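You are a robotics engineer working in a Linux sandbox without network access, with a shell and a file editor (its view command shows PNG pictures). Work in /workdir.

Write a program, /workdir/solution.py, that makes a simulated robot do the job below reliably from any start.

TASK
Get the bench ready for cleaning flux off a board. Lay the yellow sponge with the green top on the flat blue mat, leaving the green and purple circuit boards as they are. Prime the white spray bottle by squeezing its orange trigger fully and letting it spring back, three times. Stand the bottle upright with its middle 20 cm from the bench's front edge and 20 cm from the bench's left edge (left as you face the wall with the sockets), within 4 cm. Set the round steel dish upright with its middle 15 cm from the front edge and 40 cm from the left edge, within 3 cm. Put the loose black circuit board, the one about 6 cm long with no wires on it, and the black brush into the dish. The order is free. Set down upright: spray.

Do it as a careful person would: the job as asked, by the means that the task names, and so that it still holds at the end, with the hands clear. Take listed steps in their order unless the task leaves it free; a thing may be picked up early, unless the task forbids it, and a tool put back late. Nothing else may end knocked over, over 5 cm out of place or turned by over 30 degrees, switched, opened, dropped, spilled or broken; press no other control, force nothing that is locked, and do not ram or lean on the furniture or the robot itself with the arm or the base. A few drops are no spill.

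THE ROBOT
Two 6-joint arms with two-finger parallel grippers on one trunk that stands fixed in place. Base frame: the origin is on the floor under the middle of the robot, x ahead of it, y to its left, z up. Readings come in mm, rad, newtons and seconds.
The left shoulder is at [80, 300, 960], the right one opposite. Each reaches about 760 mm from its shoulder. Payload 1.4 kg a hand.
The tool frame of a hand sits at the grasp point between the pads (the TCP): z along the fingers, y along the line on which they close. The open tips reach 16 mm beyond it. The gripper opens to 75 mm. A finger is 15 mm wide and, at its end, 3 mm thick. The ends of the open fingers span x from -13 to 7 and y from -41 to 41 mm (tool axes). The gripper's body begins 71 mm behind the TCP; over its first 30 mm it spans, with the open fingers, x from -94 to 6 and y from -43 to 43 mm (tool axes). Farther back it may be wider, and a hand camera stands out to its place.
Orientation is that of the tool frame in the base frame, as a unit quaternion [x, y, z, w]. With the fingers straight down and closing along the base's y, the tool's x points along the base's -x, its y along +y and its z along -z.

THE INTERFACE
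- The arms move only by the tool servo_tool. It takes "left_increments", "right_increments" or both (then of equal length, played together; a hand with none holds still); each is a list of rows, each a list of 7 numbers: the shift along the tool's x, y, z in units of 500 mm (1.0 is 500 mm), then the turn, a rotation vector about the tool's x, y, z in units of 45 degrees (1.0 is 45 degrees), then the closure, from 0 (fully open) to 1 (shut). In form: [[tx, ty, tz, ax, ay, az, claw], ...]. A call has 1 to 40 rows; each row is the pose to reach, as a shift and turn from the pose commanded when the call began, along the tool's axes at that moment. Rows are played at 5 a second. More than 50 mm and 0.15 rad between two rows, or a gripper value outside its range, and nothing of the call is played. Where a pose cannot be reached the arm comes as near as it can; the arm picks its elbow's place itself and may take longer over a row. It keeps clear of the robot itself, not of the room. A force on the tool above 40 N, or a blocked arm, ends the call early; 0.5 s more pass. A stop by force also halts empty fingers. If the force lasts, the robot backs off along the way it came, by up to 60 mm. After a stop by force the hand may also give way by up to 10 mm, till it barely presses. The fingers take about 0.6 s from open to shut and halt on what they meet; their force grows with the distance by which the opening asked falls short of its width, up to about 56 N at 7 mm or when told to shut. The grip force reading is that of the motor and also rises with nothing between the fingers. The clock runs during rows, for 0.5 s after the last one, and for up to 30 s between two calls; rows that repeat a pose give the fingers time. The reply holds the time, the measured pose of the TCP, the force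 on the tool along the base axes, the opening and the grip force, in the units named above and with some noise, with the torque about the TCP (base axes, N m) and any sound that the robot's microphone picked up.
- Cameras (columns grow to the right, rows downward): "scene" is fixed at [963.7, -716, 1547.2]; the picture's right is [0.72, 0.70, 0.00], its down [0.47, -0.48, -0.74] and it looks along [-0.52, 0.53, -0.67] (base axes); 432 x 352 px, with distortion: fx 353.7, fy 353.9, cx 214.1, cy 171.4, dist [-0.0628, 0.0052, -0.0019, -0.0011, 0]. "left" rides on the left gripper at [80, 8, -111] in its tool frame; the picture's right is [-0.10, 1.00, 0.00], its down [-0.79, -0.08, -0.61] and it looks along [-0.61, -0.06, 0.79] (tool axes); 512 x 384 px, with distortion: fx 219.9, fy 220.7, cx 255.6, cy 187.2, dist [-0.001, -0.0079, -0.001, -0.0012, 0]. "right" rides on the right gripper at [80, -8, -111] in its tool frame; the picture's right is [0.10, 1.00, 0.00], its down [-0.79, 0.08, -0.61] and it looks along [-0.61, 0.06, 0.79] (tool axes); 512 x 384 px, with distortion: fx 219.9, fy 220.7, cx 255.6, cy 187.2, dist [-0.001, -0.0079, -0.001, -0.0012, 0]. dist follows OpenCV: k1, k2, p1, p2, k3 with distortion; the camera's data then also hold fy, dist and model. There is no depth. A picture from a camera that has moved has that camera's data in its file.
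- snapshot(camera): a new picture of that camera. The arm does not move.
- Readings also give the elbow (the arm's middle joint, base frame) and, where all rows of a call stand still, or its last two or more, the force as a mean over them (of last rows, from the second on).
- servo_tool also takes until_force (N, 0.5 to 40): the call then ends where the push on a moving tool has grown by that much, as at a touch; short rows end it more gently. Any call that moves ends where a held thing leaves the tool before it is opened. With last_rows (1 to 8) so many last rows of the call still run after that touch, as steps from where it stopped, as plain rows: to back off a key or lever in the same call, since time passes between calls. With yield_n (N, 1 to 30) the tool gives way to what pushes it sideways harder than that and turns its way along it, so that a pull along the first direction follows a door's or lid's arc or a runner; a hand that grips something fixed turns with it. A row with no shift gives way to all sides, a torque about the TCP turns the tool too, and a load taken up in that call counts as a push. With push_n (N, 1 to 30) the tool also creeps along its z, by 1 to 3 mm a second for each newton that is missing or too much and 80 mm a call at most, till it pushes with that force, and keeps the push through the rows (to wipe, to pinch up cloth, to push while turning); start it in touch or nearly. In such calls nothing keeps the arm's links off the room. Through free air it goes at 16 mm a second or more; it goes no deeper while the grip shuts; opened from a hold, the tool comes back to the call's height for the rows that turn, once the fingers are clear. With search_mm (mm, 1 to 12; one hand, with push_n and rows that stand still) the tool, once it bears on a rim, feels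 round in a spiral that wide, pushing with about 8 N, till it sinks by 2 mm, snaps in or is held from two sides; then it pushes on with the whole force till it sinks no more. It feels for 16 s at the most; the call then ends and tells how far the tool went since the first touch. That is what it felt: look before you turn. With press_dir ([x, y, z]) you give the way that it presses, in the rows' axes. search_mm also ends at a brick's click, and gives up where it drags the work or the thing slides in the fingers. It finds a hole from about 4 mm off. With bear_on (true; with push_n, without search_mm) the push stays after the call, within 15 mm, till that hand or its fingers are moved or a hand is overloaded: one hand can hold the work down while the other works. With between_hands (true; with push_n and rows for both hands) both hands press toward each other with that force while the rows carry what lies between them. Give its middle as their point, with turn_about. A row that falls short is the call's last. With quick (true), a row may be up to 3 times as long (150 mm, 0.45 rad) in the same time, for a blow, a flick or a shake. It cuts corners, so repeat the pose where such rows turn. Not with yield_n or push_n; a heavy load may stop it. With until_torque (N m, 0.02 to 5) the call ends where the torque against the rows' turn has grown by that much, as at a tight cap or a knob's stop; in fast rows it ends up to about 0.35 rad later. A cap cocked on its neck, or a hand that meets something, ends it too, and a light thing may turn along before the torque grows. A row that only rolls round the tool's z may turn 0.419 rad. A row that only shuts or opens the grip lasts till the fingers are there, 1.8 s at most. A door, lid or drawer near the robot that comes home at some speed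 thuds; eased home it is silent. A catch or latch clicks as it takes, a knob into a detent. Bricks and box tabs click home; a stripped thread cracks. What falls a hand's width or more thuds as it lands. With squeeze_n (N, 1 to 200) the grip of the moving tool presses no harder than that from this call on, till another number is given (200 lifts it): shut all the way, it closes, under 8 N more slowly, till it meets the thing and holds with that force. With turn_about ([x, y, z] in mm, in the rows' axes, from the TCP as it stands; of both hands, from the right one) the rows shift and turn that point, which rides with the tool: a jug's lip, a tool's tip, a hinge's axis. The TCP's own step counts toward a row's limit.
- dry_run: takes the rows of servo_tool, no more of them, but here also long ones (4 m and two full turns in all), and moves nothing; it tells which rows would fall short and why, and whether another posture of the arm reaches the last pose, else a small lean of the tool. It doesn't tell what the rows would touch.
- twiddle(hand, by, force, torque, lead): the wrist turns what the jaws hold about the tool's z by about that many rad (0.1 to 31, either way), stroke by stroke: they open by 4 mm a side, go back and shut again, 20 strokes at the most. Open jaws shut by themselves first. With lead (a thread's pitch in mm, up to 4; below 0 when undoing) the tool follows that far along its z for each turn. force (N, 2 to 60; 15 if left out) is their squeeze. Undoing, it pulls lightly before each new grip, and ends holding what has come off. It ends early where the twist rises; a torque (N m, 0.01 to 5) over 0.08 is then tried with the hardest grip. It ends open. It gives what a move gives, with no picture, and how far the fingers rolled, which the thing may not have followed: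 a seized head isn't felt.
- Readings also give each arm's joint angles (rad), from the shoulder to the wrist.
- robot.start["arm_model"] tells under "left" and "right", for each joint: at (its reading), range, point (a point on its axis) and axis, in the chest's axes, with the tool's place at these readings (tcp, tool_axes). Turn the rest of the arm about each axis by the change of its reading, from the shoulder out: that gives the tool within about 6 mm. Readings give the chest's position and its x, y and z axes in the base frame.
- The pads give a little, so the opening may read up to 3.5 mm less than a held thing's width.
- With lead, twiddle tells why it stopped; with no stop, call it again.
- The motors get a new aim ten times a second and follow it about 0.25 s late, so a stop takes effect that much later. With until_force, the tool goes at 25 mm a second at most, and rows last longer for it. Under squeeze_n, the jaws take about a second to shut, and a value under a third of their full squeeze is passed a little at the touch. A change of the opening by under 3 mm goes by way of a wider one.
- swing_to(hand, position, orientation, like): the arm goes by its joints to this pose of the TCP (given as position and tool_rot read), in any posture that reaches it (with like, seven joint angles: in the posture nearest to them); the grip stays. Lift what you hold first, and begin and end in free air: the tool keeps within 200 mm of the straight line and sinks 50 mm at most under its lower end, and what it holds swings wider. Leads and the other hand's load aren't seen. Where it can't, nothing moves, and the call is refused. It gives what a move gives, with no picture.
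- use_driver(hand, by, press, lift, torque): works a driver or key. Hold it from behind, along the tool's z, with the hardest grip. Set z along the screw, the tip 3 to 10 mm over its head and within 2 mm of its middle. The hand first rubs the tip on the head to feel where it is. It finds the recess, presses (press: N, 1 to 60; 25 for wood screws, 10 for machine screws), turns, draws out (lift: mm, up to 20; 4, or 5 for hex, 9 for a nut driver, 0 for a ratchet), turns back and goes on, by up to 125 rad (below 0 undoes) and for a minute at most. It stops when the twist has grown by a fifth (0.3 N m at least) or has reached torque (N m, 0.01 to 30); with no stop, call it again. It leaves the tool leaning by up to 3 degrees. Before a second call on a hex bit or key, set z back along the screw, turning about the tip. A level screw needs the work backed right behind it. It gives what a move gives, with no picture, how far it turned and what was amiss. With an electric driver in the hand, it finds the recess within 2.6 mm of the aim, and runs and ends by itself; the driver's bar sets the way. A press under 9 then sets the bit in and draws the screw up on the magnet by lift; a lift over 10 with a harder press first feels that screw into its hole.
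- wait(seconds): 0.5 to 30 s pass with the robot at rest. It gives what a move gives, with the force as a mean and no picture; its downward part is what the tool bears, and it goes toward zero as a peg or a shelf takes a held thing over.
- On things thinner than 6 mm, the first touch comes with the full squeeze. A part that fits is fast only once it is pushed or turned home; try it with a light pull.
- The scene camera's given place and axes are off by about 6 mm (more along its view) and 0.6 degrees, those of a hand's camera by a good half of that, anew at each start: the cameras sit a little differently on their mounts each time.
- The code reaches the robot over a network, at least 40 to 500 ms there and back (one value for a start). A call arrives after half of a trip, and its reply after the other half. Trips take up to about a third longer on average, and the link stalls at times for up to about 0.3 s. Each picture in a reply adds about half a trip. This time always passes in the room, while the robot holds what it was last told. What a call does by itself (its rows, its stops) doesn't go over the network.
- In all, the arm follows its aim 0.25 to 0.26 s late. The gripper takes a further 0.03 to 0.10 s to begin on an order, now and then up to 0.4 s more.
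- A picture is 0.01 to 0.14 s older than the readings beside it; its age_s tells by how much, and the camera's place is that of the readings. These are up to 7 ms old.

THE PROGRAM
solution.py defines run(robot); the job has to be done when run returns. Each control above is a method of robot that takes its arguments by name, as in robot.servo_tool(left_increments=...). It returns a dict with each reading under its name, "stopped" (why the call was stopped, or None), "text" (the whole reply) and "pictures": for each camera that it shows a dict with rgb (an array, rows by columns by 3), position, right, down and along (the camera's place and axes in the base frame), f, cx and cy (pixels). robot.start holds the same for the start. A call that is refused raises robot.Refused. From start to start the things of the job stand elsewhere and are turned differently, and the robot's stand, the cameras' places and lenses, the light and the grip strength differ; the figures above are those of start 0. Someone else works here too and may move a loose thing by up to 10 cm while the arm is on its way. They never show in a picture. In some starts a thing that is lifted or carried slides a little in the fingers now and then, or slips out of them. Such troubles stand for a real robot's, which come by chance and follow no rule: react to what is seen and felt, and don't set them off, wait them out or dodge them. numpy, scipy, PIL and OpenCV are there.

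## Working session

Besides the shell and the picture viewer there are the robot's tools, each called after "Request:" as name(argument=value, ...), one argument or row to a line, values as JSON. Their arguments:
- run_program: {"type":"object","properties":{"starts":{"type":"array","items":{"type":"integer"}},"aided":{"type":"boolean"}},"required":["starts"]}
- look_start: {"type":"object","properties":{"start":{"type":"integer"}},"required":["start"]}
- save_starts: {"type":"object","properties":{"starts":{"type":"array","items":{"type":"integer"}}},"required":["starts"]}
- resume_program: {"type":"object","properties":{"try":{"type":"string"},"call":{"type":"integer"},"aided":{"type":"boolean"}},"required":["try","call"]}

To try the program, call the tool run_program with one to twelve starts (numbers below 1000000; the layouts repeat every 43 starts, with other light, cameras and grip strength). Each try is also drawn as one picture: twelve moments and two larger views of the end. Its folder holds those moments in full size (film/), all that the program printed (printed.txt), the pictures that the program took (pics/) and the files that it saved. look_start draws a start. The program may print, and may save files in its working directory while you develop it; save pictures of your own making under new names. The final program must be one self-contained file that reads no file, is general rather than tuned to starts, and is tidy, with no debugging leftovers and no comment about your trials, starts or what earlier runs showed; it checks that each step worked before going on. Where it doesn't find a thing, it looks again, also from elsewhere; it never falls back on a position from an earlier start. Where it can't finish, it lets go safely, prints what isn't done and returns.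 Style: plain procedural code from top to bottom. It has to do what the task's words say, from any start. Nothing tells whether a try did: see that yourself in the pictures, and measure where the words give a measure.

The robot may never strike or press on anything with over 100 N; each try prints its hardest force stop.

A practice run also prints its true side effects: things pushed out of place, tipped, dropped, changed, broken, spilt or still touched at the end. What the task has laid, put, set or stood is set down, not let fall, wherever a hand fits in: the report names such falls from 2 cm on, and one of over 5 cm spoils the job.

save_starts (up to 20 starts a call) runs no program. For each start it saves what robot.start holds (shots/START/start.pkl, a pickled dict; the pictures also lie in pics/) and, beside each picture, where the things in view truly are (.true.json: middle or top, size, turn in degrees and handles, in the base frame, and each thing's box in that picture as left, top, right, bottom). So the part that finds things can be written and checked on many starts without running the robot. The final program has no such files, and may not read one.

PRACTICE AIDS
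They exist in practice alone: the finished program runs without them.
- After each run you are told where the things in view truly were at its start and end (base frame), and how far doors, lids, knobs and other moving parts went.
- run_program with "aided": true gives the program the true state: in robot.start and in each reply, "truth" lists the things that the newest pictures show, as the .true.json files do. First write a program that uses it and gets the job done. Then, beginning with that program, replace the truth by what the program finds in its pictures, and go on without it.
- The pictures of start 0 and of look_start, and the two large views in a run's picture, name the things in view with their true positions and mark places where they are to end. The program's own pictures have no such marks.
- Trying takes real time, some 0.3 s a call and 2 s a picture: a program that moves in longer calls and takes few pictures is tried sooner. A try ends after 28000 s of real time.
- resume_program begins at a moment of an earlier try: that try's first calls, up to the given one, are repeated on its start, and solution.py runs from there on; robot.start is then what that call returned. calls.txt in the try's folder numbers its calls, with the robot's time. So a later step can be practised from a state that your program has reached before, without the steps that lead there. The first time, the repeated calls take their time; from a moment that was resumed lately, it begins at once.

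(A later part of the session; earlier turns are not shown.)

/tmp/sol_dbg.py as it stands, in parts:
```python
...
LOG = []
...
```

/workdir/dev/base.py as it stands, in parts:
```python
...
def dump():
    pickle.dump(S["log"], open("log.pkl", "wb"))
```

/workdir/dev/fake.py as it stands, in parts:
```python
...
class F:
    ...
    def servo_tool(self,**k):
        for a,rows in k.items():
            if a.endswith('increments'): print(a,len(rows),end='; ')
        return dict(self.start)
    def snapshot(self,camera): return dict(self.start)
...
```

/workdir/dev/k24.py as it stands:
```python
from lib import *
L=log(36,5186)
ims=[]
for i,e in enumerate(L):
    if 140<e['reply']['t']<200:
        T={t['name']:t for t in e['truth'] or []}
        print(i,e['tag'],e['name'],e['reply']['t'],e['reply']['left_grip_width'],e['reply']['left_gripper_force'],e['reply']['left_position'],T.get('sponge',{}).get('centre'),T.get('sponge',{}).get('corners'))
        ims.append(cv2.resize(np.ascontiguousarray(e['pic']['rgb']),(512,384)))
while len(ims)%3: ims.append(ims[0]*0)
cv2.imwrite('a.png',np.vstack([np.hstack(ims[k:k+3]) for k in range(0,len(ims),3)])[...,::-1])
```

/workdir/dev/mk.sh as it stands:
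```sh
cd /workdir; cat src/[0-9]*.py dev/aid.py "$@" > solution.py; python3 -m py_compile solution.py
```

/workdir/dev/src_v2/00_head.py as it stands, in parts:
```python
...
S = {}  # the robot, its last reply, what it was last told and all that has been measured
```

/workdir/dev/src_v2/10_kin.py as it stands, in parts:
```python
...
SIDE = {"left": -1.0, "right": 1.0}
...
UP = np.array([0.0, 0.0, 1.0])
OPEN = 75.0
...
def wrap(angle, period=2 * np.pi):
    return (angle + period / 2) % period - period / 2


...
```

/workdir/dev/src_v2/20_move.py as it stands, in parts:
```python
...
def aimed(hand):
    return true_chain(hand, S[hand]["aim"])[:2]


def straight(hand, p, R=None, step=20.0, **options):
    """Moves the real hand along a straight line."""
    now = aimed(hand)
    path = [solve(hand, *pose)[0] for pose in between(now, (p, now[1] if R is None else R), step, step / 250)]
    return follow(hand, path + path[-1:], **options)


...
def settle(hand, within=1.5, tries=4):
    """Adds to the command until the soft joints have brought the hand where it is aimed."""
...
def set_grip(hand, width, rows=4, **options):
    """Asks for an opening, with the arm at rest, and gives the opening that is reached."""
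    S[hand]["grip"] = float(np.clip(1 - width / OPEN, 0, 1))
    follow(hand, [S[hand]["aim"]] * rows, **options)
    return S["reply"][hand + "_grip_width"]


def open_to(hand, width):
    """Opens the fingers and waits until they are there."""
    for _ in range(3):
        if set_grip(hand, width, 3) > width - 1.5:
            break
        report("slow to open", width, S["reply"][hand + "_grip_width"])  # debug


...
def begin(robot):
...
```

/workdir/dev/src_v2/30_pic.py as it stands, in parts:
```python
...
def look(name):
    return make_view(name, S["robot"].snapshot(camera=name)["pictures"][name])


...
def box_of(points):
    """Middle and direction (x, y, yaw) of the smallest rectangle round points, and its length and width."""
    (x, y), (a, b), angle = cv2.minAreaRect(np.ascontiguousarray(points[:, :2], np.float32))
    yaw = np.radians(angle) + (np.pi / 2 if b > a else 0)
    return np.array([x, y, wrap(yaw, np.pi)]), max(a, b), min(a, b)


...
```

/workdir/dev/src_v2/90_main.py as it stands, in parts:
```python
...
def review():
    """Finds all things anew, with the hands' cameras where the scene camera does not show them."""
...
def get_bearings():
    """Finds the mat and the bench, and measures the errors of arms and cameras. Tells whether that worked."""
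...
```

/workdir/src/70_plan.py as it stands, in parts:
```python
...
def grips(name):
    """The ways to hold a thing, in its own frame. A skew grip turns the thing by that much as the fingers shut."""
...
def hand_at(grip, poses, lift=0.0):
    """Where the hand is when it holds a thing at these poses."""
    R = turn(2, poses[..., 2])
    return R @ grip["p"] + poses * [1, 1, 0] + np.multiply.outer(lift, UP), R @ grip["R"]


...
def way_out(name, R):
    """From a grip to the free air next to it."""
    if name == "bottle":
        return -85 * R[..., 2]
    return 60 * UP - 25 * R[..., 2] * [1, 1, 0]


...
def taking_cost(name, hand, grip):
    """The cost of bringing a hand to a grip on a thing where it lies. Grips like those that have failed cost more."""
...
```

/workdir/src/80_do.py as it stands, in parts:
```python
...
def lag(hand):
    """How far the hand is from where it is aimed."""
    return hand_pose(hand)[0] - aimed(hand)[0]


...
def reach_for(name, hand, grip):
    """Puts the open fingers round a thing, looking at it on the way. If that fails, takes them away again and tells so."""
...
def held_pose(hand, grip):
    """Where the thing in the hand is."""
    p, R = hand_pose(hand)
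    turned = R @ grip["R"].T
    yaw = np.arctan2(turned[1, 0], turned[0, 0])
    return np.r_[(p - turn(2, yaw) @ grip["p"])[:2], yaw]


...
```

View /workdir/runs/040_start5227/film.png

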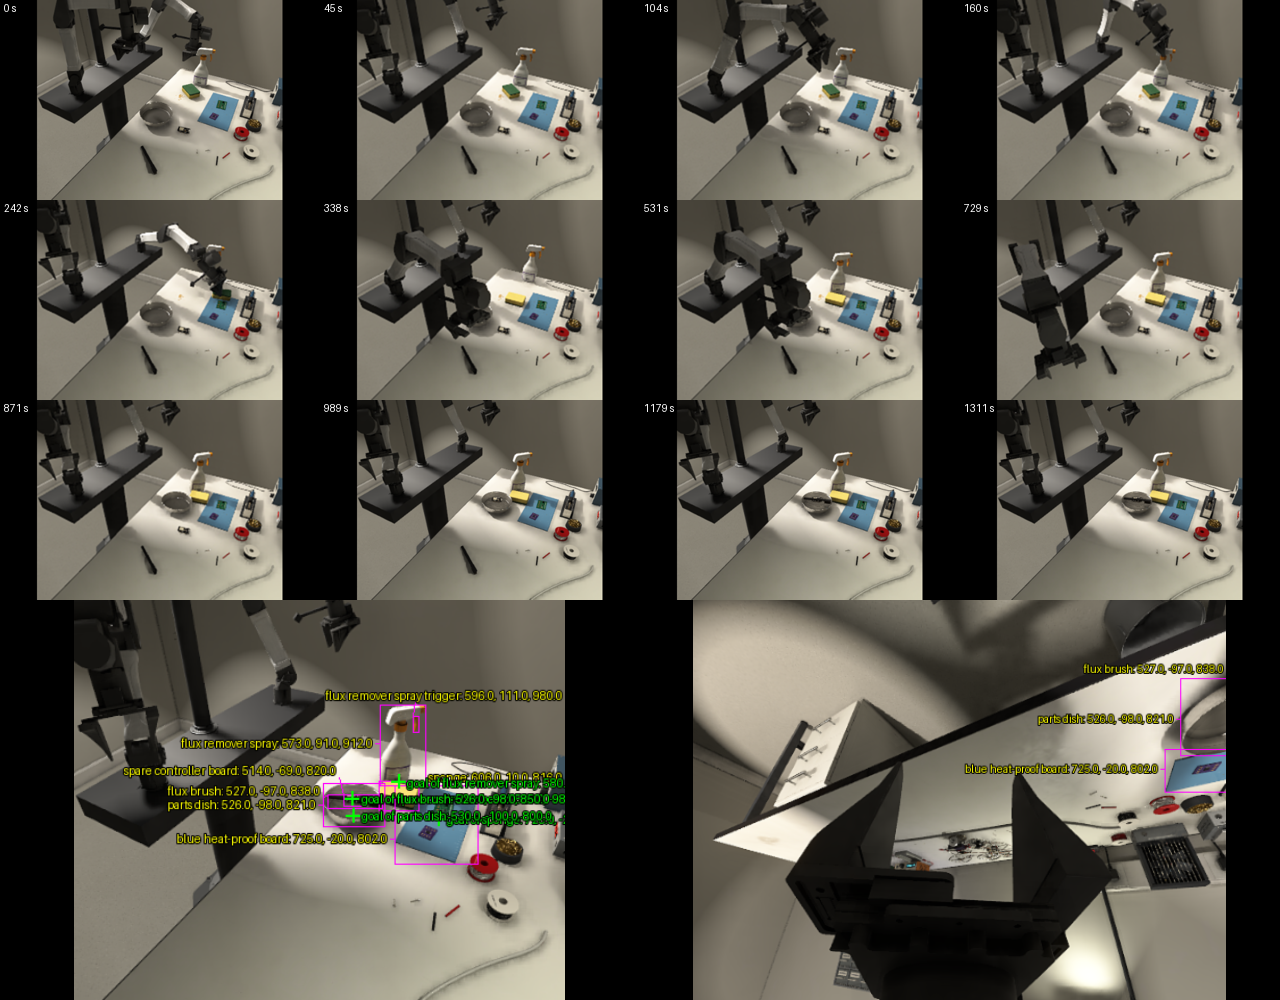

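```bash
cd /workdir/dev; sed -i 's/L=log(36,5186)/L=log(40,5227)/; s/140<e/200<e/; s/\]<200:/]<262:/' k24.py; python3 k24.py; awk '$1>220 && $1<260' ../runs/040_start5227/joints.txt | cut -c1-200;  awk '$2>220 && $2<260' ../runs/040_start5227/calls.txt | tr '\n' ';'
```

```text
28 hover 0.6 sponge left 207.9 74.9 0.0 [515.8, 64.4, 902.6] [546.0, 44.0, 816.0] [[600.0, 39.0, 803.0], [530.0, 95.0, 803.0], [492.0, 49.0, 803.0], [562.0, -8.0, 829.0]]
29 hover 0 sponge left 214.0 74.9 0.1 [523.2, 58.0, 879.7] [546.0, 44.0, 816.0] [[600.0, 39.0, 803.0], [530.0, 95.0, 803.0], [492.0, 49.0, 803.0], [562.0, -8.0, 829.0]]
30 held sponge left 230.8 54.4 2.8 [684.4, 87.4, 866.4] [699.0, 92.0, 837.0] [[748.0, 70.0, 849.0], [738.0, 129.0, 849.0], [650.0, 115.0, 826.0], [660.0, 54.0, 826.0]]
31 held sponge left 245.6 74.8 0.1 [666.4, 85.9, 900.4] [692.0, 89.0, 864.0] [[740.0, 65.0, 853.0], [732.0, 127.0, 871.0], [643.0, 113.0, 875.0], [652.0, 51.0, 856.0]]
32 left sponge left 248.3 74.8 0.0 [666.8, 85.7, 899.8] [691.0, 89.0, 864.0] [[740.0, 65.0, 852.0], [731.0, 127.0, 872.0], [643.0, 112.0, 875.0], [652.0, 50.0, 856.0]]
33 review scene 257.8 74.8 0.0 [199.8, 420.2, 1060.1] [594.0, -15.0, 816.0] [[641.0, -42.0, 829.0], [637.0, 17.0, 829.0], [548.0, 12.0, 829.0], [551.0, -48.0, 829.0]]
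221.9 l n2 [453,609,1867,-265,1398,-242] [0,0,0,0,0,0] [2,2,-5,-14,-4,-1] [1,2,-6,-9,-7,-2] [1000,1000,-1000,-1000,-877,-811] [-1,-1,-3,1,-5,-1] [2.4,-2.6,2.6]
223.6 l n4 [453,565,1845,-199,1398,-242] [0,-45,-21,66,0,0] [-2,-49,-16,84,-2,0] [-1,-3,0,9,-9,-2] [818,-1000,-1000,1000,-952,-878] [-1,-1,-3,1,-5,-1] [-1.5,-0.0,0.2]
226.3 l n9 [438,713,1589,-98,1641,-35] [-16,149,-256,101,244,207] [-14,152,-255,96,243,211] [0,1,1,4,-9,2] [-1000,1000,-1000,1000,1000,1000] [-1,-1,-3,1,-5,-1] [-1.7,-1.3,-1.2]
228.9 l n9 [422,936,1134,181,1881,181] [-15,222,-455,279,240,216] [-16,220,-450,276,239,211] [0,-2,6,1,-10,-3] [-1000,1000,-1000,1000,1000,1000] [-1,-1,-3,1,-5,-1] [-1.8,-0.8,-1.7]
230.8 l n5 [412,1151,712,433,1995,299] [-10,215,-422,252,113,118] [-10,221,-428,254,117,120] [0,4,0,3,-7,-1] [-1000,1000,-1000,1000,1000,1000] [-1,-1,-3,1,-5,-1] [-1.1,-0.3,-3.2]
232.6 l n2 [412,1151,712,432,1995,299] [0,0,0,0,0,0] [0,0,0,0,0,0] [0,4,0,4,-7,-1] [-1000,1000,-924,908,1000,1000] [-1,-1,-3,1,-5,-1] [-1.1,-0.3,-3.2]
234.1 l n3 [413,1161,756,379,1995,299] [0,10,44,-54,0,0] [0,9,49,-57,0,0] [-1,3,5,0,-7,-1] [-909,1000,1000,-1000,1000,1000] [-1,-1,-3,1,-5,-1] [-1.5,-0.1,-4.1]
236.1 l n2 [413,1161,756,379,1995,299] [0,0,0,0,0,0] [0,-5,-14,-5,10,4] [-1,-2,-9,-5,3,3] [-909,-1000,-1000,-1000,1000,1000] [-1,-3,-5,1,0,-1] [3.0,-0.5,5.4]
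238.3 l n2 [413,1161,756,379,1995,299] [0,0,0,0,0,0] [0,2,17,15,-8,-4] [-1,0,8,10,-5,-1] [-909,1000,1000,1000,-1000,-1000] [-1,-2,-1,3,-1,-2] [-3.5,1.1,-4.6]
240.0 l n2 [413,1161,756,379,1995,299] [0,0,0,0,0,0] [0,8,-17,-10,5,-1] [-1,8,-9,0,0,-2] [-909,1000,-1000,-1000,1000,-1000] [-1,-2,-4,-1,1,-2] [1.0,0.1,-1.6]
241.7 l n4 [413,1172,782,341,1995,299] [0,11,26,-37,0,0] [0,7,17,-42,3,0] [-1,4,-18,-4,3,-2] [-841,1000,1000,-1000,1000,-970] [-1,-2,-4,-1,1,-2] [4.3,-0.8,5.2]
243.3 l n3 [413,1172,782,341,1995,299] [0,0,0,0,0,0] [0,0,4,2,0,-2] [-1,4,-14,-2,3,-4] [-841,1000,1000,-1000,1000,-970] [-1,-2,-4,-1,1,-2] [3.1,-0.2,3.4]
245.6 l n7 [432,1023,829,450,2008,315] [19,-148,47,109,13,15] [17,-151,61,113,9,16] [-3,2,0,2,-1,-4] [1000,-1000,991,1000,1000,1000] [-1,-2,-4,-1,1,-2] [0.1,1.7,-1.1]
247.3 l n1 [432,1023,829,450,2008,315] [0,0,0,0,0,0] [0,0,0,0,0,0] [-3,2,0,2,-1,-4] [1000,-1000,991,1000,1000,1000] [-1,-2,-4,-1,1,-2] [0.1,1.7,-1.1]
257.8 l n33 [-709,-422,1826,1388,1568,-9] [-1141,-1446,996,938,-440,-323] [-1141,-1445,989,946,-438,-327] [-3,3,-4,5,-2,-7] [-1000,-1000,1000,1000,-1000,-1000] [0,0,0,0,0,0] [-0.5,0.2,0.3]
80 221.9 s servo_tool;81 223.6 s servo_tool;82 226.3 s servo_tool;83 228.9 s servo_tool;84 230.8 s servo_tool;85 231.1 s snapshot;86 232.6 s servo_tool;87 234.1 s servo_tool;88 236.1 s servo_tool;89 238.3 s servo_tool;90 240.0 s servo_tool;91 241.7 s servo_tool;92 243.3 s servo_tool;93 245.6 s servo_tool;94 245.9 s snapshot;95 247.3 s servo_tool;96 248.3 s swing_to;97 248.7 s snapshot;98 256.3 s servo_tool;99 257.8 s servo_tool;100 258.1 s snapshot;
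```

View /workdir/dev/a.png

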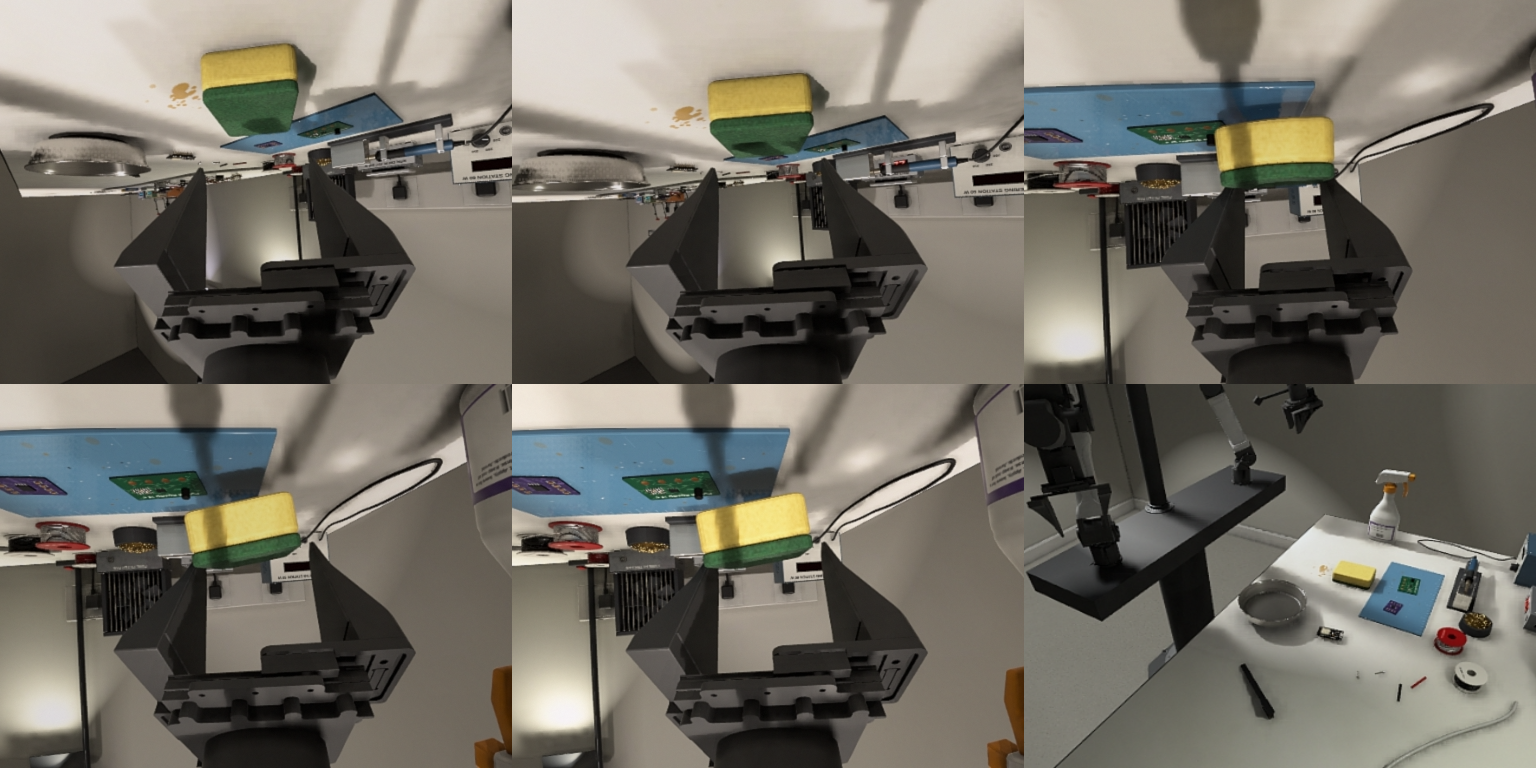

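```bash
cd /workdir/dev; cat > e8.py <<'E'
def sp():
    t=[t for t in S["reply"].get("truth") or [] if t["name"]=="sponge"]
    return np.array(t[0]["centre"]),box_of(np.array(t[0]["corners"]))[0][2]
def run(robot):
    begin(robot);get_bearings();review()
    cost,hand,grip=min([(taking_cost("sponge",h,g)-g["cost"]+abs(np.arccos(-g["R"][2,2])-0.75)+9*(g["cost"]>1.5),h,g) for h in SIDE for g in grips("sponge")],key=lambda c:c[0])
    if not reach_for("sponge",hand,grip): print("no reach");return
    home=S["things"]["sponge"].copy();out=open("cyc.txt","w")
    set_grip(hand,0,2,squeeze_n=2);look(hand)
    c,yaw=sp();bias=held_pose(hand,grip)-np.r_[c[:2],yaw];bias[2]=wrap(bias[2],np.pi)
    open_to(hand,OPEN);p,R=aimed(hand);straight(hand,p+way_out("sponge",R),R,12)
    rng=np.random.default_rng(int(abs(home[0])*1000))
    for k in range(45):
        c,yaw=sp()
        if c[2]>822: print("still up",c);return
        pose=np.r_[c[:2],yaw]+bias;pose[2]=home[2]+wrap(pose[2]-home[2],np.pi)
        side,dz,force=rng.uniform(-6,6),rng.choice([-6,0,5]),rng.choice([0,2,3.5,3.5,8])
        p,R=hand_at(grip,pose);p=p+side*R[:,1]+dz*UP
        straight(hand,p+0.6*way_out("sponge",R),R,12);settle(hand,1.5,2)
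        straight(hand,p,R,7);c1=sp()[0];l=lag(hand);w=c2=0
        if force:
            w=set_grip(hand,0,2,squeeze_n=force)
            straight(hand,p+20*UP,R,8);c2=sp()[0][2]
            p,R=hand_at(grip,home);p=p+dz*UP
            straight(hand,p+9*UP,R,8);straight(hand,p-3*UP,R,4);w=S["reply"][hand+"_grip_width"]
            open_to(hand,OPEN)
        p,R=aimed(hand);straight(hand,p+way_out("sponge",R),R,12)
        zs=[sp()[0][2]]
        while zs[-1]>822 and len(zs)<8:
            look(hand)
            straight(hand,p,R,8);set_grip(hand,0,2,squeeze_n=3.5);open_to(hand,OPEN);straight(hand,p+way_out("sponge",R),R,12);zs.append(sp()[0][2])
        out.write(f"{np.arccos(-grip['R'][2,2]):.2f} {side+l@R[:,1]:.1f} {dz} {l[2]:.1f} {force} {np.linalg.norm(c1-c):.1f} {w} {c2} {len(zs)-1} {zs[0]}\n");out.flush()
    pickle.dump(LOG, open("log.pkl", "wb"))
E
cd ..; sh dev/mk.sh dev/e8.py
```

```text
(no output)
```

Request:
run_program(
  starts=[1,2,5,8,9,10,13,20],
  aided=true,
)

```text
start 1: the program ran to its end; ended at 708 s after 392 calls; force stops 0; side effects: none; picture: runs/041_start1/film.png
truly, at the start (base frame, mm): sponge middle [386.0, 40.0, 816.0]; blue heat-proof board middle [675.0, 80.0, 802.0], turned -90.0 degrees; flux remover spray middle [538.0, 329.0, 912.0], turned -29.0 degrees; flux remover spray trigger middle [511.0, 344.0, 980.0], turned to -0.0 degrees (shut 0.0, open 20.0); bench left corner top [500.0, 170.0, 800.0], turned -90.0 degrees; parts dish middle [469.0, -127.0, 821.0], turned -130.0 degrees; spare controller board middle [555.0, -333.0, 806.0], turned 78.0 degrees; flux brush middle [450.0, -417.0, 805.0], turned 105.0 degrees; M3 screw middle [665.0, -214.0, 803.0], turned -160.0 degrees; black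 shrink sleeve middle [745.0, -220.0, 802.0], turned 10.0 degrees; red shrink sleeve middle [770.0, -180.0, 802.0], turned -25.0 degrees; green power board middle [675.0, 120.0, 809.0], turned -84.0 degrees; purple pasted board middle [665.0, 15.0, 806.0], turned -98.0 degrees
truly, at the end (base frame, mm): sponge middle [387.0, 39.0, 816.0]; blue heat-proof board middle [675.0, 80.0, 802.0], turned -90.0 degrees; flux remover spray middle [538.0, 329.0, 912.0], turned -29.0 degrees; flux remover spray trigger middle [511.0, 344.0, 980.0], turned to -0.0 degrees (shut 0.0, open 20.0); bench left corner top [500.0, 170.0, 800.0], turned -90.0 degrees; parts dish middle [469.0, -127.0, 821.0], turned -130.0 degrees; spare controller board middle [555.0, -333.0, 806.0], turned 78.0 degrees; flux brush middle [450.0, -417.0, 805.0], turned 105.0 degrees; purple pasted board middle [665.0, 15.0, 806.0], turned -98.0 degrees; green power board middle [675.0, 120.0, 809.0], turned -84.0 degrees; solder reel middle [800.0, -61.0, 814.0], turned -90.0 degrees
truly, parts that move: flux remover spray trigger turns from 0 (shut) to 20 (open) degrees: -0 at the start, -0 to -0 on the way, -0 at the end

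start 2: the program ran to its end; ended at 230 s after 103 calls; force stops 0; side effects: none; picture: runs/041_start2/film.png
truly, at the start (base frame, mm): sponge middle [525.0, 63.0, 816.0]; blue heat-proof board middle [675.0, -20.0, 802.0], turned -90.0 degrees; flux remover spray middle [425.0, 209.0, 912.0], turned -1.0 degrees; flux remover spray trigger middle [394.0, 210.0, 980.0], turned to -0.0 degrees (shut 0.0, open 20.0); parts dish middle [459.0, -210.0, 821.0], turned 130.0 degrees; spare controller board middle [633.0, -193.0, 806.0], turned -21.0 degrees; flux brush middle [498.0, -402.0, 805.0], turned 15.0 degrees
truly, at the end (base frame, mm): sponge middle [531.0, 60.0, 833.0]; blue heat-proof board middle [675.0, -20.0, 802.0], turned -90.0 degrees; flux remover spray middle [425.0, 209.0, 912.0], turned -1.0 degrees; flux remover spray trigger middle [394.0, 210.0, 980.0], turned to -0.0 degrees (shut 0.0, open 20.0); bench left corner top [500.0, 70.0, 800.0], turned -90.0 degrees; parts dish middle [459.0, -210.0, 821.0], turned 130.0 degrees; spare controller board middle [633.0, -193.0, 806.0], turned -21.0 degrees; flux brush middle [498.0, -402.0, 805.0], turned 15.0 degrees; green power board middle [675.0, 20.0, 809.0], turned -84.0 degrees; purple pasted board middle [665.0, -85.0, 806.0], turned -98.0 degrees; soldering iron middle [800.0, 74.0, 840.0], turned -90.0 degrees; iron stand middle [800.0, 70.0, 825.0], turned -90.0 degrees; iron cord middle [755.0, 252.0, 806.0]; brass wool pot middle [840.0, -70.0, 816.0], turned -90.0 degrees; solder reel middle [800.0, -161.0, 814.0], turned -90.0 degrees; station heat dial middle [897.0, 195.0, 828.0], turned to -80.0 degrees (shut -80.0, open 80.0)
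truly, parts that move: flux remover spray trigger turns from 0 (shut) to 20 (open) degrees: -0 at the start, -0 to -0 on the way, -0 at the end; station heat dial turns from -80 (shut) to 80 (open) degrees: -80 at the start, -80 to -80 on the way, -80 at the end; station power key slides from 0 (shut) to 2 (open) mm: -0 at the start, -0 to -0 on the way, -0 at the end
still up [531.  60. 833.]

start 5: the program ran to its end; ended at 337 s after 170 calls; force stops 0; side effects: none; picture: runs/041_start5/film.png
truly, at the start (base frame, mm): sponge middle [544.0, 121.0, 816.0]; blue heat-proof board middle [725.0, 80.0, 802.0], turned -90.0 degrees; flux remover spray middle [623.0, 321.0, 912.0], turned -111.0 degrees; flux remover spray trigger middle [634.0, 349.0, 980.0], turned to -0.0 degrees (shut 0.0, open 20.0); bench left corner top [550.0, 170.0, 800.0], turned -90.0 degrees; parts dish middle [432.0, -316.0, 821.0], turned 91.0 degrees; spare controller board middle [584.0, -117.0, 806.0], turned 81.0 degrees; flux brush middle [576.0, -426.0, 805.0], turned 73.0 degrees
truly, at the end (base frame, mm): sponge middle [549.0, 111.0, 833.0]; blue heat-proof board middle [725.0, 80.0, 802.0], turned -90.0 degrees; flux remover spray middle [623.0, 321.0, 912.0], turned -111.0 degrees; flux remover spray trigger middle [634.0, 349.0, 980.0], turned to -0.0 degrees (shut 0.0, open 20.0); bench left corner top [550.0, 170.0, 800.0], turned -90.0 degrees; parts dish middle [432.0, -316.0, 821.0], turned 91.0 degrees; spare controller board middle [584.0, -117.0, 806.0], turned 81.0 degrees; flux brush middle [576.0, -426.0, 805.0], turned 73.0 degrees; green power board middle [725.0, 120.0, 809.0], turned -84.0 degrees; purple pasted board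 middle [715.0, 15.0, 806.0], turned -98.0 degrees; soldering iron middle [850.0, 174.0, 840.0], turned -90.0 degrees; iron stand middle [850.0, 170.0, 825.0], turned -90.0 degrees; iron cord middle [805.0, 352.0, 806.0]; solder reel middle [850.0, -61.0, 814.0], turned -90.0 degrees; brass wool pot middle [890.0, 30.0, 816.0], turned -90.0 degrees; red shrink sleeve middle [820.0, -180.0, 802.0], turned -25.0 degrees
truly, parts that move: flux remover spray trigger turns from 0 (shut) to 20 (open) degrees: -0 at the start, -0 to -0 on the way, -0 at the end
still up [549. 111. 833.]

start 8: the program ran to its end; ended at 322 s after 180 calls; force stops 0; side effects: none; picture: runs/041_start8/film.png
truly, at the start (base frame, mm): sponge middle [502.0, 27.0, 816.0]; blue heat-proof board middle [675.0, 30.0, 802.0], turned -90.0 degrees; flux remover spray middle [506.0, 223.0, 912.0], turned -147.0 degrees; flux remover spray trigger middle [532.0, 239.0, 980.0], turned to -0.0 degrees (shut 0.0, open 20.0); bench left corner top [500.0, 120.0, 800.0], turned -90.0 degrees; parts dish middle [462.0, -153.0, 821.0], turned 164.0 degrees; spare controller board middle [573.0, -311.0, 806.0], turned 23.0 degrees; flux brush middle [401.0, -469.0, 805.0], turned 35.0 degrees
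truly, at the end (base frame, mm): sponge middle [505.0, 24.0, 833.0]; blue heat-proof board middle [675.0, 30.0, 802.0], turned -90.0 degrees; flux remover spray middle [506.0, 223.0, 912.0], turned -147.0 degrees; flux remover spray trigger middle [532.0, 239.0, 980.0], turned to -0.0 degrees (shut 0.0, open 20.0); bench left corner top [500.0, 120.0, 800.0], turned -90.0 degrees; parts dish middle [462.0, -153.0, 821.0], turned 164.0 degrees; spare controller board middle [573.0, -311.0, 806.0], turned 23.0 degrees; flux brush middle [401.0, -469.0, 805.0], turned 35.0 degrees; green power board middle [675.0, 70.0, 809.0], turned -84.0 degrees; purple pasted board middle [665.0, -35.0, 806.0], turned -98.0 degrees; iron stand middle [800.0, 120.0, 825.0], turned -90.0 degrees; soldering iron middle [800.0, 124.0, 840.0], turned -90.0 degrees; solder reel middle [800.0, -111.0, 814.0], turned -90.0 degrees; brass wool pot middle [840.0, -20.0, 816.0], turned -90.0 degrees; iron cord middle [755.0, 302.0, 806.0]; red shrink sleeve middle [770.0, -230.0, 802.0], turned -25.0 degrees
truly, parts that move: flux remover spray trigger turns from 0 (shut) to 20 (open) degrees: -0 at the start, -0 to -0 on the way, -0 at the end; station heat dial turns from -80 (shut) to 80 (open) degrees: -80 at the start, -80 to -80 on the way, -80 at the end
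still up [505.  24. 833.]

start 9: the program ran to its end; ended at 720 s after 398 calls; force stops 0; side effects: none; picture: runs/041_start9/film.png
truly, at the start (base frame, mm): sponge middle [461.0, -27.0, 816.0]; blue heat-proof board middle [675.0, 30.0, 802.0], turned -90.0 degrees; flux remover spray middle [385.0, 211.0, 912.0], turned 15.0 degrees; flux remover spray trigger middle [355.0, 203.0, 980.0], turned to -0.0 degrees (shut 0.0, open 20.0); bench left corner top [500.0, 120.0, 800.0], turned -90.0 degrees; parts dish middle [435.0, -262.0, 821.0], turned -160.0 degrees; spare controller board middle [577.0, -264.0, 806.0], turned 92.0 degrees; flux brush middle [507.0, -518.0, 805.0], turned 16.0 degrees
truly, at the end (base frame, mm): sponge middle [474.0, -24.0, 833.0]; blue heat-proof board middle [675.0, 30.0, 802.0], turned -90.0 degrees; flux remover spray middle [385.0, 211.0, 912.0], turned 15.0 degrees; bench left corner top [500.0, 120.0, 800.0], turned -90.0 degrees; parts dish middle [435.0, -262.0, 821.0], turned -160.0 degrees; spare controller board middle [577.0, -264.0, 806.0], turned 92.0 degrees; flux brush middle [507.0, -518.0, 805.0], turned 16.0 degrees; purple pasted board middle [665.0, -35.0, 806.0], turned -98.0 degrees; green power board middle [675.0, 70.0, 809.0], turned -84.0 degrees; M3 screw middle [665.0, -264.0, 803.0], turned -160.0 degrees; M3 screw middle [699.0, -241.0, 803.0], turned -50.0 degrees; solder reel middle [800.0, -111.0, 814.0], turned -90.0 degrees; red shrink sleeve middle [770.0, -230.0, 802.0], turned -25.0 degrees; black shrink sleeve middle [745.0, -270.0, 802.0], turned 10.0 degrees; iron stand middle [800.0, 120.0, 825.0], turned -90.0 degrees; soldering iron middle [800.0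, 124.0, 840.0], turned -90.0 degrees
truly, parts that move: flux remover spray trigger turns from 0 (shut) to 20 (open) degrees: -0 at the start, -0 to -0 on the way, -0 at the end; station heat dial turns from -80 (shut) to 80 (open) degrees: -80 at the start, -80 to -80 on the way, -80 at the end; station power key slides from 0 (shut) to 2 (open) mm: -0 at the start, -0 to -0 on the way, -0 at the end
still up [474. -24. 833.]

start 10: the program ran to its end; ended at 513 s after 238 calls; force stops 0; side effects: none; picture: runs/041_start10/film.png
truly, at the start (base frame, mm): sponge middle [434.0, -45.0, 816.0]; blue heat-proof board middle [625.0, -20.0, 802.0], turned -90.0 degrees; flux remover spray middle [399.0, 166.0, 912.0], turned -19.0 degrees; flux remover spray trigger middle [370.0, 176.0, 980.0], turned to -0.0 degrees (shut 0.0, open 20.0); bench left corner top [450.0, 70.0, 800.0], turned -90.0 degrees; parts dish middle [364.0, -241.0, 821.0], turned -75.0 degrees; spare controller board middle [553.0, -326.0, 806.0], turned 129.0 degrees; flux brush middle [504.0, -324.0, 805.0], turned -92.0 degrees; purple pasted board middle [615.0, -85.0, 806.0], turned -98.0 degrees
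truly, at the end (base frame, mm): sponge middle [442.0, -60.0, 833.0]; blue heat-proof board middle [625.0, -20.0, 802.0], turned -90.0 degrees; flux remover spray middle [399.0, 166.0, 912.0], turned -19.0 degrees; bench left corner top [450.0, 70.0, 800.0], turned -90.0 degrees; parts dish middle [364.0, -241.0, 821.0], turned -75.0 degrees; spare controller board middle [553.0, -326.0, 806.0], turned 129.0 degrees; flux brush middle [504.0, -324.0, 805.0], turned -92.0 degrees; purple pasted board middle [615.0, -85.0, 806.0], turned -98.0 degrees; green power board middle [625.0, 20.0, 809.0], turned -84.0 degrees; iron stand middle [750.0, 70.0, 825.0], turned -90.0 degrees; soldering iron middle [750.0, 74.0, 840.0], turned -90.0 degrees; solder reel middle [750.0, -161.0, 814.0], turned -90.0 degrees; brass wool pot middle [790.0, -70.0, 816.0], turned -90.0 degrees; red shrink sleeve middle [720.0, -280.0, 802.0], turned -25.0 degrees; iron cord middle [705.0, 252.0, 806.0]; black shrink sleeve middle [695.0, -320.0, 802.0], turned 10.0 degrees
truly, parts that move: flux remover spray trigger turns from 0 (shut) to 20 (open) degrees: -0 at the start, -0 to -0 on the way, -0 at the end; station heat dial turns from -80 (shut) to 80 (open) degrees: -80 at the start, -80 to -80 on the way, -80 at the end; hot plate power key slides from 0 (shut) to 2 (open) mm: -0 at the start, -0 to -0 on the way, -0 at the end; station power key slides from 0 (shut) to 2 (open) mm: -0 at the start, -0 to -0 on the way, -0 at the end
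still up [442. -60. 833.]

start 13: the program ran to its end; ended at 316 s after 139 calls; force stops 0; side effects: none; picture: runs/041_start13/film.png
truly, at the start (base frame, mm): sponge middle [500.0, 179.0, 816.0]; blue heat-proof board middle [725.0, 80.0, 802.0], turned -90.0 degrees; flux remover spray middle [468.0, 309.0, 912.0], turned -59.0 degrees; flux remover spray trigger middle [452.0, 336.0, 980.0], turned to -0.0 degrees (shut 0.0, open 20.0); bench left corner top [550.0, 170.0, 800.0], turned -90.0 degrees; parts dish middle [443.0, -110.0, 821.0], turned -102.0 degrees; spare controller board middle [612.0, -262.0, 806.0], turned -46.0 degrees; flux brush middle [610.0, -403.0, 805.0], turned -115.0 degrees
truly, at the end (base frame, mm): sponge middle [508.0, 183.0, 833.0]; blue heat-proof board middle [725.0, 80.0, 802.0], turned -90.0 degrees; flux remover spray middle [468.0, 309.0, 912.0], turned -59.0 degrees; flux remover spray trigger middle [452.0, 336.0, 980.0], turned to -0.0 degrees (shut 0.0, open 20.0); bench left corner top [550.0, 170.0, 800.0], turned -90.0 degrees; parts dish middle [443.0, -110.0, 821.0], turned -102.0 degrees; spare controller board middle [612.0, -262.0, 806.0], turned -46.0 degrees; flux brush middle [610.0, -403.0, 805.0], turned -115.0 degrees; green power board middle [725.0, 120.0, 809.0], turned -84.0 degrees; purple pasted board middle [715.0, 15.0, 806.0], turned -98.0 degrees; soldering iron middle [850.0, 174.0, 840.0], turned -90.0 degrees; iron stand middle [850.0, 170.0, 825.0], turned -90.0 degrees; iron cord middle [805.0, 352.0, 806.0]; solder reel middle [850.0, -61.0, 814.0], turned -90.0 degrees; brass wool pot middle [890.0, 30.0, 816.0], turned -90.0 degrees
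truly, parts that move: flux remover spray trigger turns from 0 (shut) to 20 (open) degrees: -0 at the start, -0 to -0 on the way, -0 at the end
still up [508. 183. 833.]

start 20: the program ran to its end; ended at 477 s after 273 calls; force stops 0; side effects: none; picture: runs/041_start20/film.png
truly, at the start (base frame, mm): sponge middle [310.0, 76.0, 816.0]; blue heat-proof board middle [625.0, 80.0, 802.0], turned -90.0 degrees; flux remover spray middle [472.0, 349.0, 912.0], turned -62.0 degrees; flux remover spray trigger middle [458.0, 376.0, 980.0], turned to -0.0 degrees (shut 0.0, open 20.0); bench left corner top [450.0, 170.0, 800.0], turned -90.0 degrees; parts dish middle [415.0, -97.0, 821.0], turned -5.0 degrees; spare controller board middle [545.0, -117.0, 806.0], turned -78.0 degrees; flux brush middle [356.0, -261.0, 805.0], turned -49.0 degrees; M3 screw middle [615.0, -214.0, 803.0], turned -160.0 degrees; black shrink sleeve middle [695.0, -220.0, 802.0], turned 10.0 degrees; red shrink sleeve middle [720.0, -180.0, 802.0], turned -25.0 degrees; purple pasted board middle [615.0, 15.0, 806.0], turned -98.0 degrees; green power board middle [625.0, 120.0, 809.0], turned -84.0 degrees; motor driver board middle [786.0, -473.0, 804.0], turned -12.0 degrees; solder reel middle [750.0, -61.0, 814.0], turned -90.0 degrees; black wire spool middle [800.0, -135.0, 814.0], turned -65.0 degrees
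truly, at the end (base frame, mm): sponge middle [308.0, 79.0, 833.0]; blue heat-proof board middle [625.0, 80.0, 802.0], turned -90.0 degrees; flux remover spray middle [472.0, 349.0, 912.0], turned -62.0 degrees; flux remover spray trigger middle [458.0, 376.0, 980.0], turned to -0.0 degrees (shut 0.0, open 20.0); bench left corner top [450.0, 170.0, 800.0], turned -90.0 degrees; parts dish middle [415.0, -97.0, 821.0], turned -5.0 degrees; spare controller board middle [545.0, -117.0, 806.0], turned -78.0 degrees; flux brush middle [356.0, -261.0, 805.0], turned -49.0 degrees; purple pasted board middle [615.0, 15.0, 806.0], turned -98.0 degrees; green power board middle [625.0, 120.0, 809.0], turned -84.0 degrees
truly, parts that move: flux remover spray trigger turns from 0 (shut) to 20 (open) degrees: -0 at the start, -0 to -0 on the way, -0 at the end; station heat dial turns from -80 (shut) to 80 (open) degrees: -80 at the start, -80 to -80 on the way, -80 at the end; station power key slides from 0 (shut) to 2 (open) mm: -0 at the start, -0 to -0 on the way, -0 at the end; hot plate power key slides from 0 (shut) to 2 (open) mm: -0 at the start, -0 to -0 on the way, -0 at the end
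still up [308.  79. 833.]
```

```bash
cd /workdir; echo "tilt side dz lagz force entryshift width zheld retries zafter"; for d in runs/041*; do echo "$d $(wc -l < $d/cyc.txt)"; awk '$9>0' $d/cyc.txt; done; python3 - <<'E'
import numpy as np,glob
A=np.vstack([np.loadtxt(f,ndmin=2) for f in glob.glob('/workdir/runs/041*/cyc.txt')])
print(len(A))
for f in (0,2,3.5,8):
    for dz in (-6,0,5):
        m=(A[:,4]==f)&(A[:,2]==dz);print(f,dz,m.sum(),(A[m,8]>0).sum(),'width',np.percentile(A[m,6],[0,50,100]).round(1),'zheld',np.percentile(A[m,7],[0,50]))
for lo,hi in ((0,2),(2,4),(4,5),(5,9)):
    m=(abs(A[:,1])>=lo)&(abs(A[:,1])<hi);print(lo,hi,m.sum(),(A[m,8]>0).sum(),A[m,5].mean().round(1))
E
```

```text
tilt side dz lagz force entryshift width zheld retries zafter
runs/041_start1 45
runs/041_start10 17
0.80 3.5 0 4.0 8.0 9.2 24.0 831.0 7 833.0
runs/041_start13 6
0.80 0.9 0 2.9 3.5 8.6 40.7 828.0 7 833.0
runs/041_start2 1
0.80 2.6 0 5.3 2.0 9.5 52.9 826.0 7 833.0
runs/041_start20 23
0.80 1.8 0 -0.7 3.5 20.3 29.8 854.0 7 833.0
runs/041_start5 9
0.80 3.0 -6 7.1 3.5 7.8 47.5 831.0 7 833.0
runs/041_start8 10
0.80 -0.8 0 6.3 2.0 10.8 54.2 830.0 7 833.0
runs/041_start9 38
0.80 -2.2 0 4.5 2.0 6.5 52.7 827.0 7 833.0
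149
0 -6 9 0 width [0. 0. 0.] zheld [0. 0.]
0 0 12 0 width [0. 0. 0.] zheld [0. 0.]
0 5 7 0 width [0. 0. 0.] zheld [0. 0.]
2 -6 9 0 width [57.2 60.3 62.3] zheld [827. 835.]
2 0 14 3 width [52.7 60.3 61.3] zheld [826.  835.5]
2 5 7 0 width [ 0.  60.2 60.7] zheld [816. 834.]
3.5 -6 25 1 width [47.5 57.3 59.5] zheld [831. 835.]
3.5 0 11 2 width [29.8 57.6 58. ] zheld [825. 835.]
3.5 5 22 0 width [51.5 55.9 58.2] zheld [830. 835.]
8 -6 8 0 width [48.3 49.4 53.1] zheld [832.  834.5]
8 0 14 1 width [11.5 44.2 46.1] zheld [824. 833.]
8 5 11 0 width [ 7.2 41.  46.9] zheld [825. 833.]
0 2 56 3 1.3
2 4 61 4 0.8
4 5 16 0 1.2
5 9 16 0 0.6
```

```bash
cd /workdir; for d in runs/041*; do echo "$d"; tail -4 $d/cyc.txt; done; awk '$6>3' runs/041*/cyc.txt
```

```text
runs/041_start1
0.80 -3.7 -6 -3.2 3.5 0.0 57.4 836.0 0 816.0
0.80 -4.9 0 -0.4 8.0 0.0 45.8 834.0 0 816.0
0.80 2.7 0 -0.8 3.5 0.0 56.0 836.0 0 816.0
0.80 -3.6 5 -1.1 0.0 0.0 0 0 0 816.0
runs/041_start10
0.80 4.9 -6 8.8 2.0 7.2 57.2 827.0 0 816.0
0.80 6.9 0 1.1 2.0 0.0 60.3 838.0 0 816.0
0.80 0.1 0 -2.0 0.0 0.0 0 0 0 816.0
0.80 3.5 0 4.0 8.0 9.2 24.0 831.0 7 833.0
runs/041_start13
0.80 -1.7 5 -2.1 8.0 0.0 46.9 835.0 0 816.0
0.80 2.3 0 1.1 2.0 0.0 60.3 836.0 0 816.0
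0.80 3.0 -6 0.2 3.5 0.0 57.1 836.0 0 816.0
0.80 0.9 0 2.9 3.5 8.6 40.7 828.0 7 833.0
runs/041_start2
0.80 2.6 0 5.3 2.0 9.5 52.9 826.0 7 833.0
runs/041_start20
0.80 -5.3 0 1.2 8.0 1.0 44.1 832.0 0 816.0
0.80 1.5 -6 0.8 2.0 0.0 60.3 838.0 0 816.0
0.80 -3.9 5 -1.0 3.5 0.0 57.8 838.0 0 816.0
0.80 1.8 0 -0.7 3.5 20.3 29.8 854.0 7 833.0
runs/041_start5
0.80 0.6 5 -0.7 3.5 0.0 57.9 835.0 0 816.0
0.80 1.6 5 -1.6 8.0 0.0 43.8 833.0 0 816.0
0.80 4.8 0 6.0 3.5 4.4 31.2 825.0 0 816.0
0.80 3.0 -6 7.1 3.5 7.8 47.5 831.0 7 833.0
runs/041_start8
0.80 -2.8 -6 0.0 2.0 0.0 60.5 834.0 0 816.0
0.80 -1.2 -6 1.2 8.0 0.0 49.1 833.0 0 816.0
0.80 0.1 0 -1.0 2.0 0.0 60.7 834.0 0 816.0
0.80 -0.8 0 6.3 2.0 10.8 54.2 830.0 7 833.0
runs/041_start9
0.80 2.4 0 0.7 2.0 0.0 60.7 837.0 0 816.0
0.80 -5.0 5 1.3 8.0 0.0 40.6 832.0 0 816.0
0.80 3.1 -6 -0.9 0.0 0.0 0 0 0 816.0
0.80 -2.2 0 4.5 2.0 6.5 52.7 827.0 7 833.0
0.80 -0.3 0 4.4 0.0 17.0 0 0 0 816.0
0.80 -4.4 5 3.9 8.0 4.4 7.2 825.0 0 816.0
0.80 3.8 0 4.6 0.0 5.1 0 0 0 816.0
0.80 4.9 -6 8.8 2.0 7.2 57.2 827.0 0 816.0
0.80 3.5 0 4.0 8.0 9.2 24.0 831.0 7 833.0
0.80 0.9 0 2.9 3.5 8.6 40.7 828.0 7 833.0
0.80 2.6 0 5.3 2.0 9.5 52.9 826.0 7 833.0
0.80 3.5 5 2.7 3.5 4.6 54.2 835.0 0 816.0
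0.80 1.8 0 -0.7 3.5 20.3 29.8 854.0 7 833.0
0.80 3.7 0 6.1 8.0 3.7 11.5 824.0 0 816.0
0.80 4.8 0 6.0 3.5 4.4 31.2 825.0 0 816.0
0.80 3.0 -6 7.1 3.5 7.8 47.5 831.0 7 833.0
0.80 -0.8 0 6.3 2.0 10.8 54.2 830.0 7 833.0
0.80 -1.8 -6 5.4 3.5 6.5 50.2 832.0 0 816.0
0.80 -1.4 -6 7.0 3.5 7.8 52.0 831.0 0 816.0
0.80 -2.2 0 4.5 2.0 6.5 52.7 827.0 7 833.0
```

View /workdir/runs/041_start2/film.png

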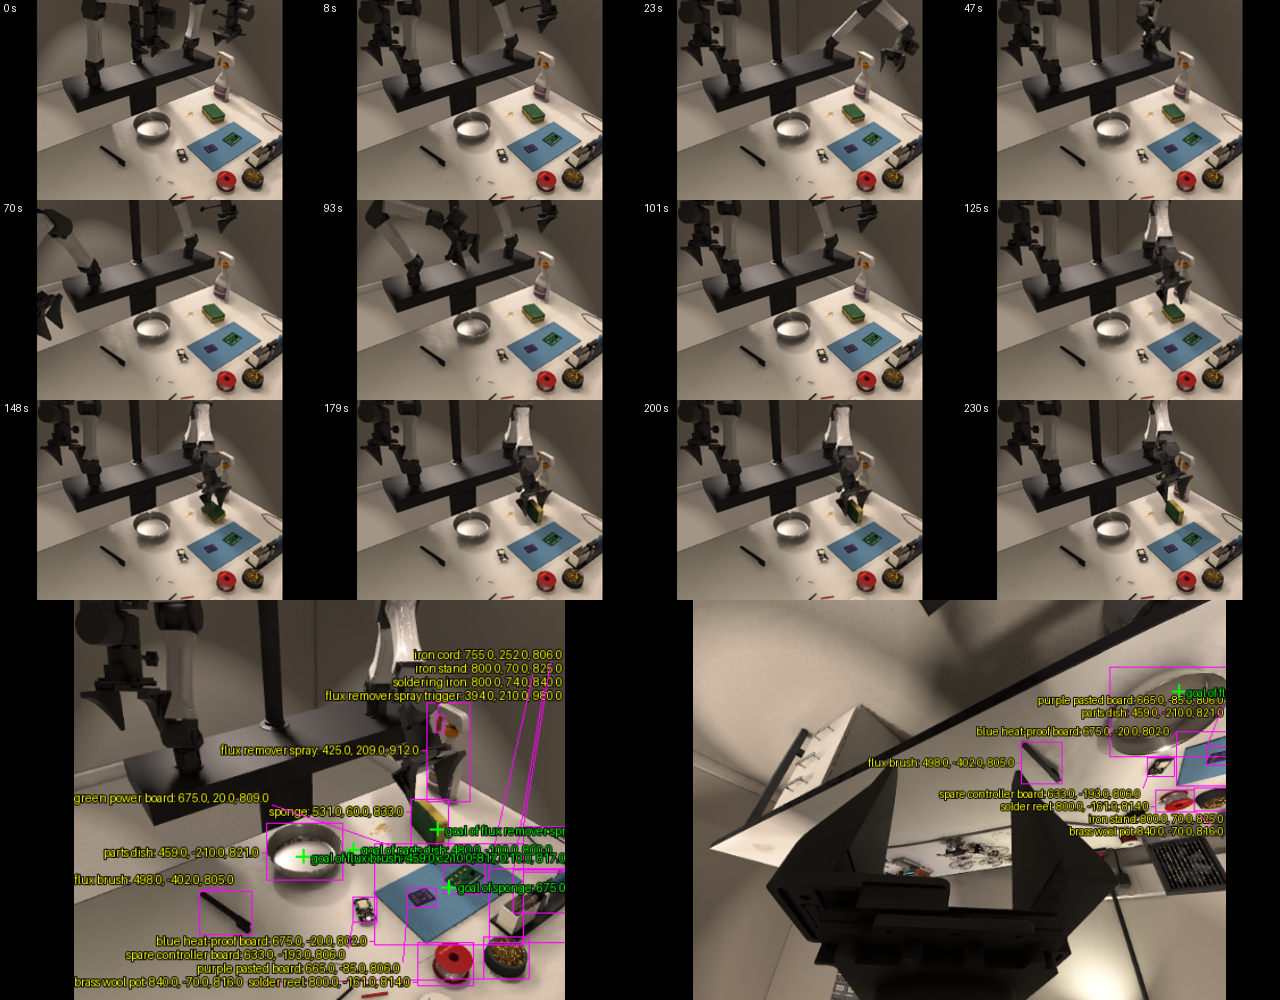

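```bash
cd /workdir/dev; awk '$2>205 && $2<224' ../runs/040_start5227/calls.txt | tr '\n' ';'; awk '$1>205 && $1<224' ../runs/040_start5227/joints.txt | awk '{print $1,$3,$NF}'; cat > e9.py <<'E'
def run(robot):
    r=robot.snapshot(camera="left")
    print([ (t["centre"],t["corners"]) for t in r["truth"] if t["name"]=="sponge"], r["left_position"], r["left_grip_width"])
    cv2.imwrite("a.png",r["pictures"]["left"]["rgb"][...,::-1])
    z=[0]*6
    r=robot.servo_tool(left_increments=[z+[1.0]]*2,squeeze_n=3.5)
    r=robot.snapshot(camera="left")
    print([ (t["centre"],t["corners"]) for t in r["truth"] if t["name"]=="sponge"], r["left_position"], r["left_grip_width"])
    cv2.imwrite("b.png",r["pictures"]["left"]["rgb"][...,::-1])
E
cd ..; sh dev/mk.sh dev/e9.py
```

```text
72 207.9 s servo_tool;73 208.2 s snapshot;74 211.1 s servo_tool;75 212.6 s servo_tool;76 214.0 s servo_tool;77 214.3 s snapshot;78 216.7 s servo_tool;79 219.0 s servo_tool;80 221.9 s servo_tool;81 223.6 s servo_tool;207.9 n41 [-1.9,-1.8,-0.3]
211.1 n4 [-2.7,0.9,-3.5]
212.6 n2 [1.5,0.7,-0.4]
214.0 n2 [-0.1,-0.5,-0.1]
216.7 n1 [0.3,0.4,-0.1]
219.0 n7 [-0.4,0.6,-0.3]
221.9 n2 [2.4,-2.6,2.6]
223.6 n4 [-1.5,-0.0,0.2]
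```

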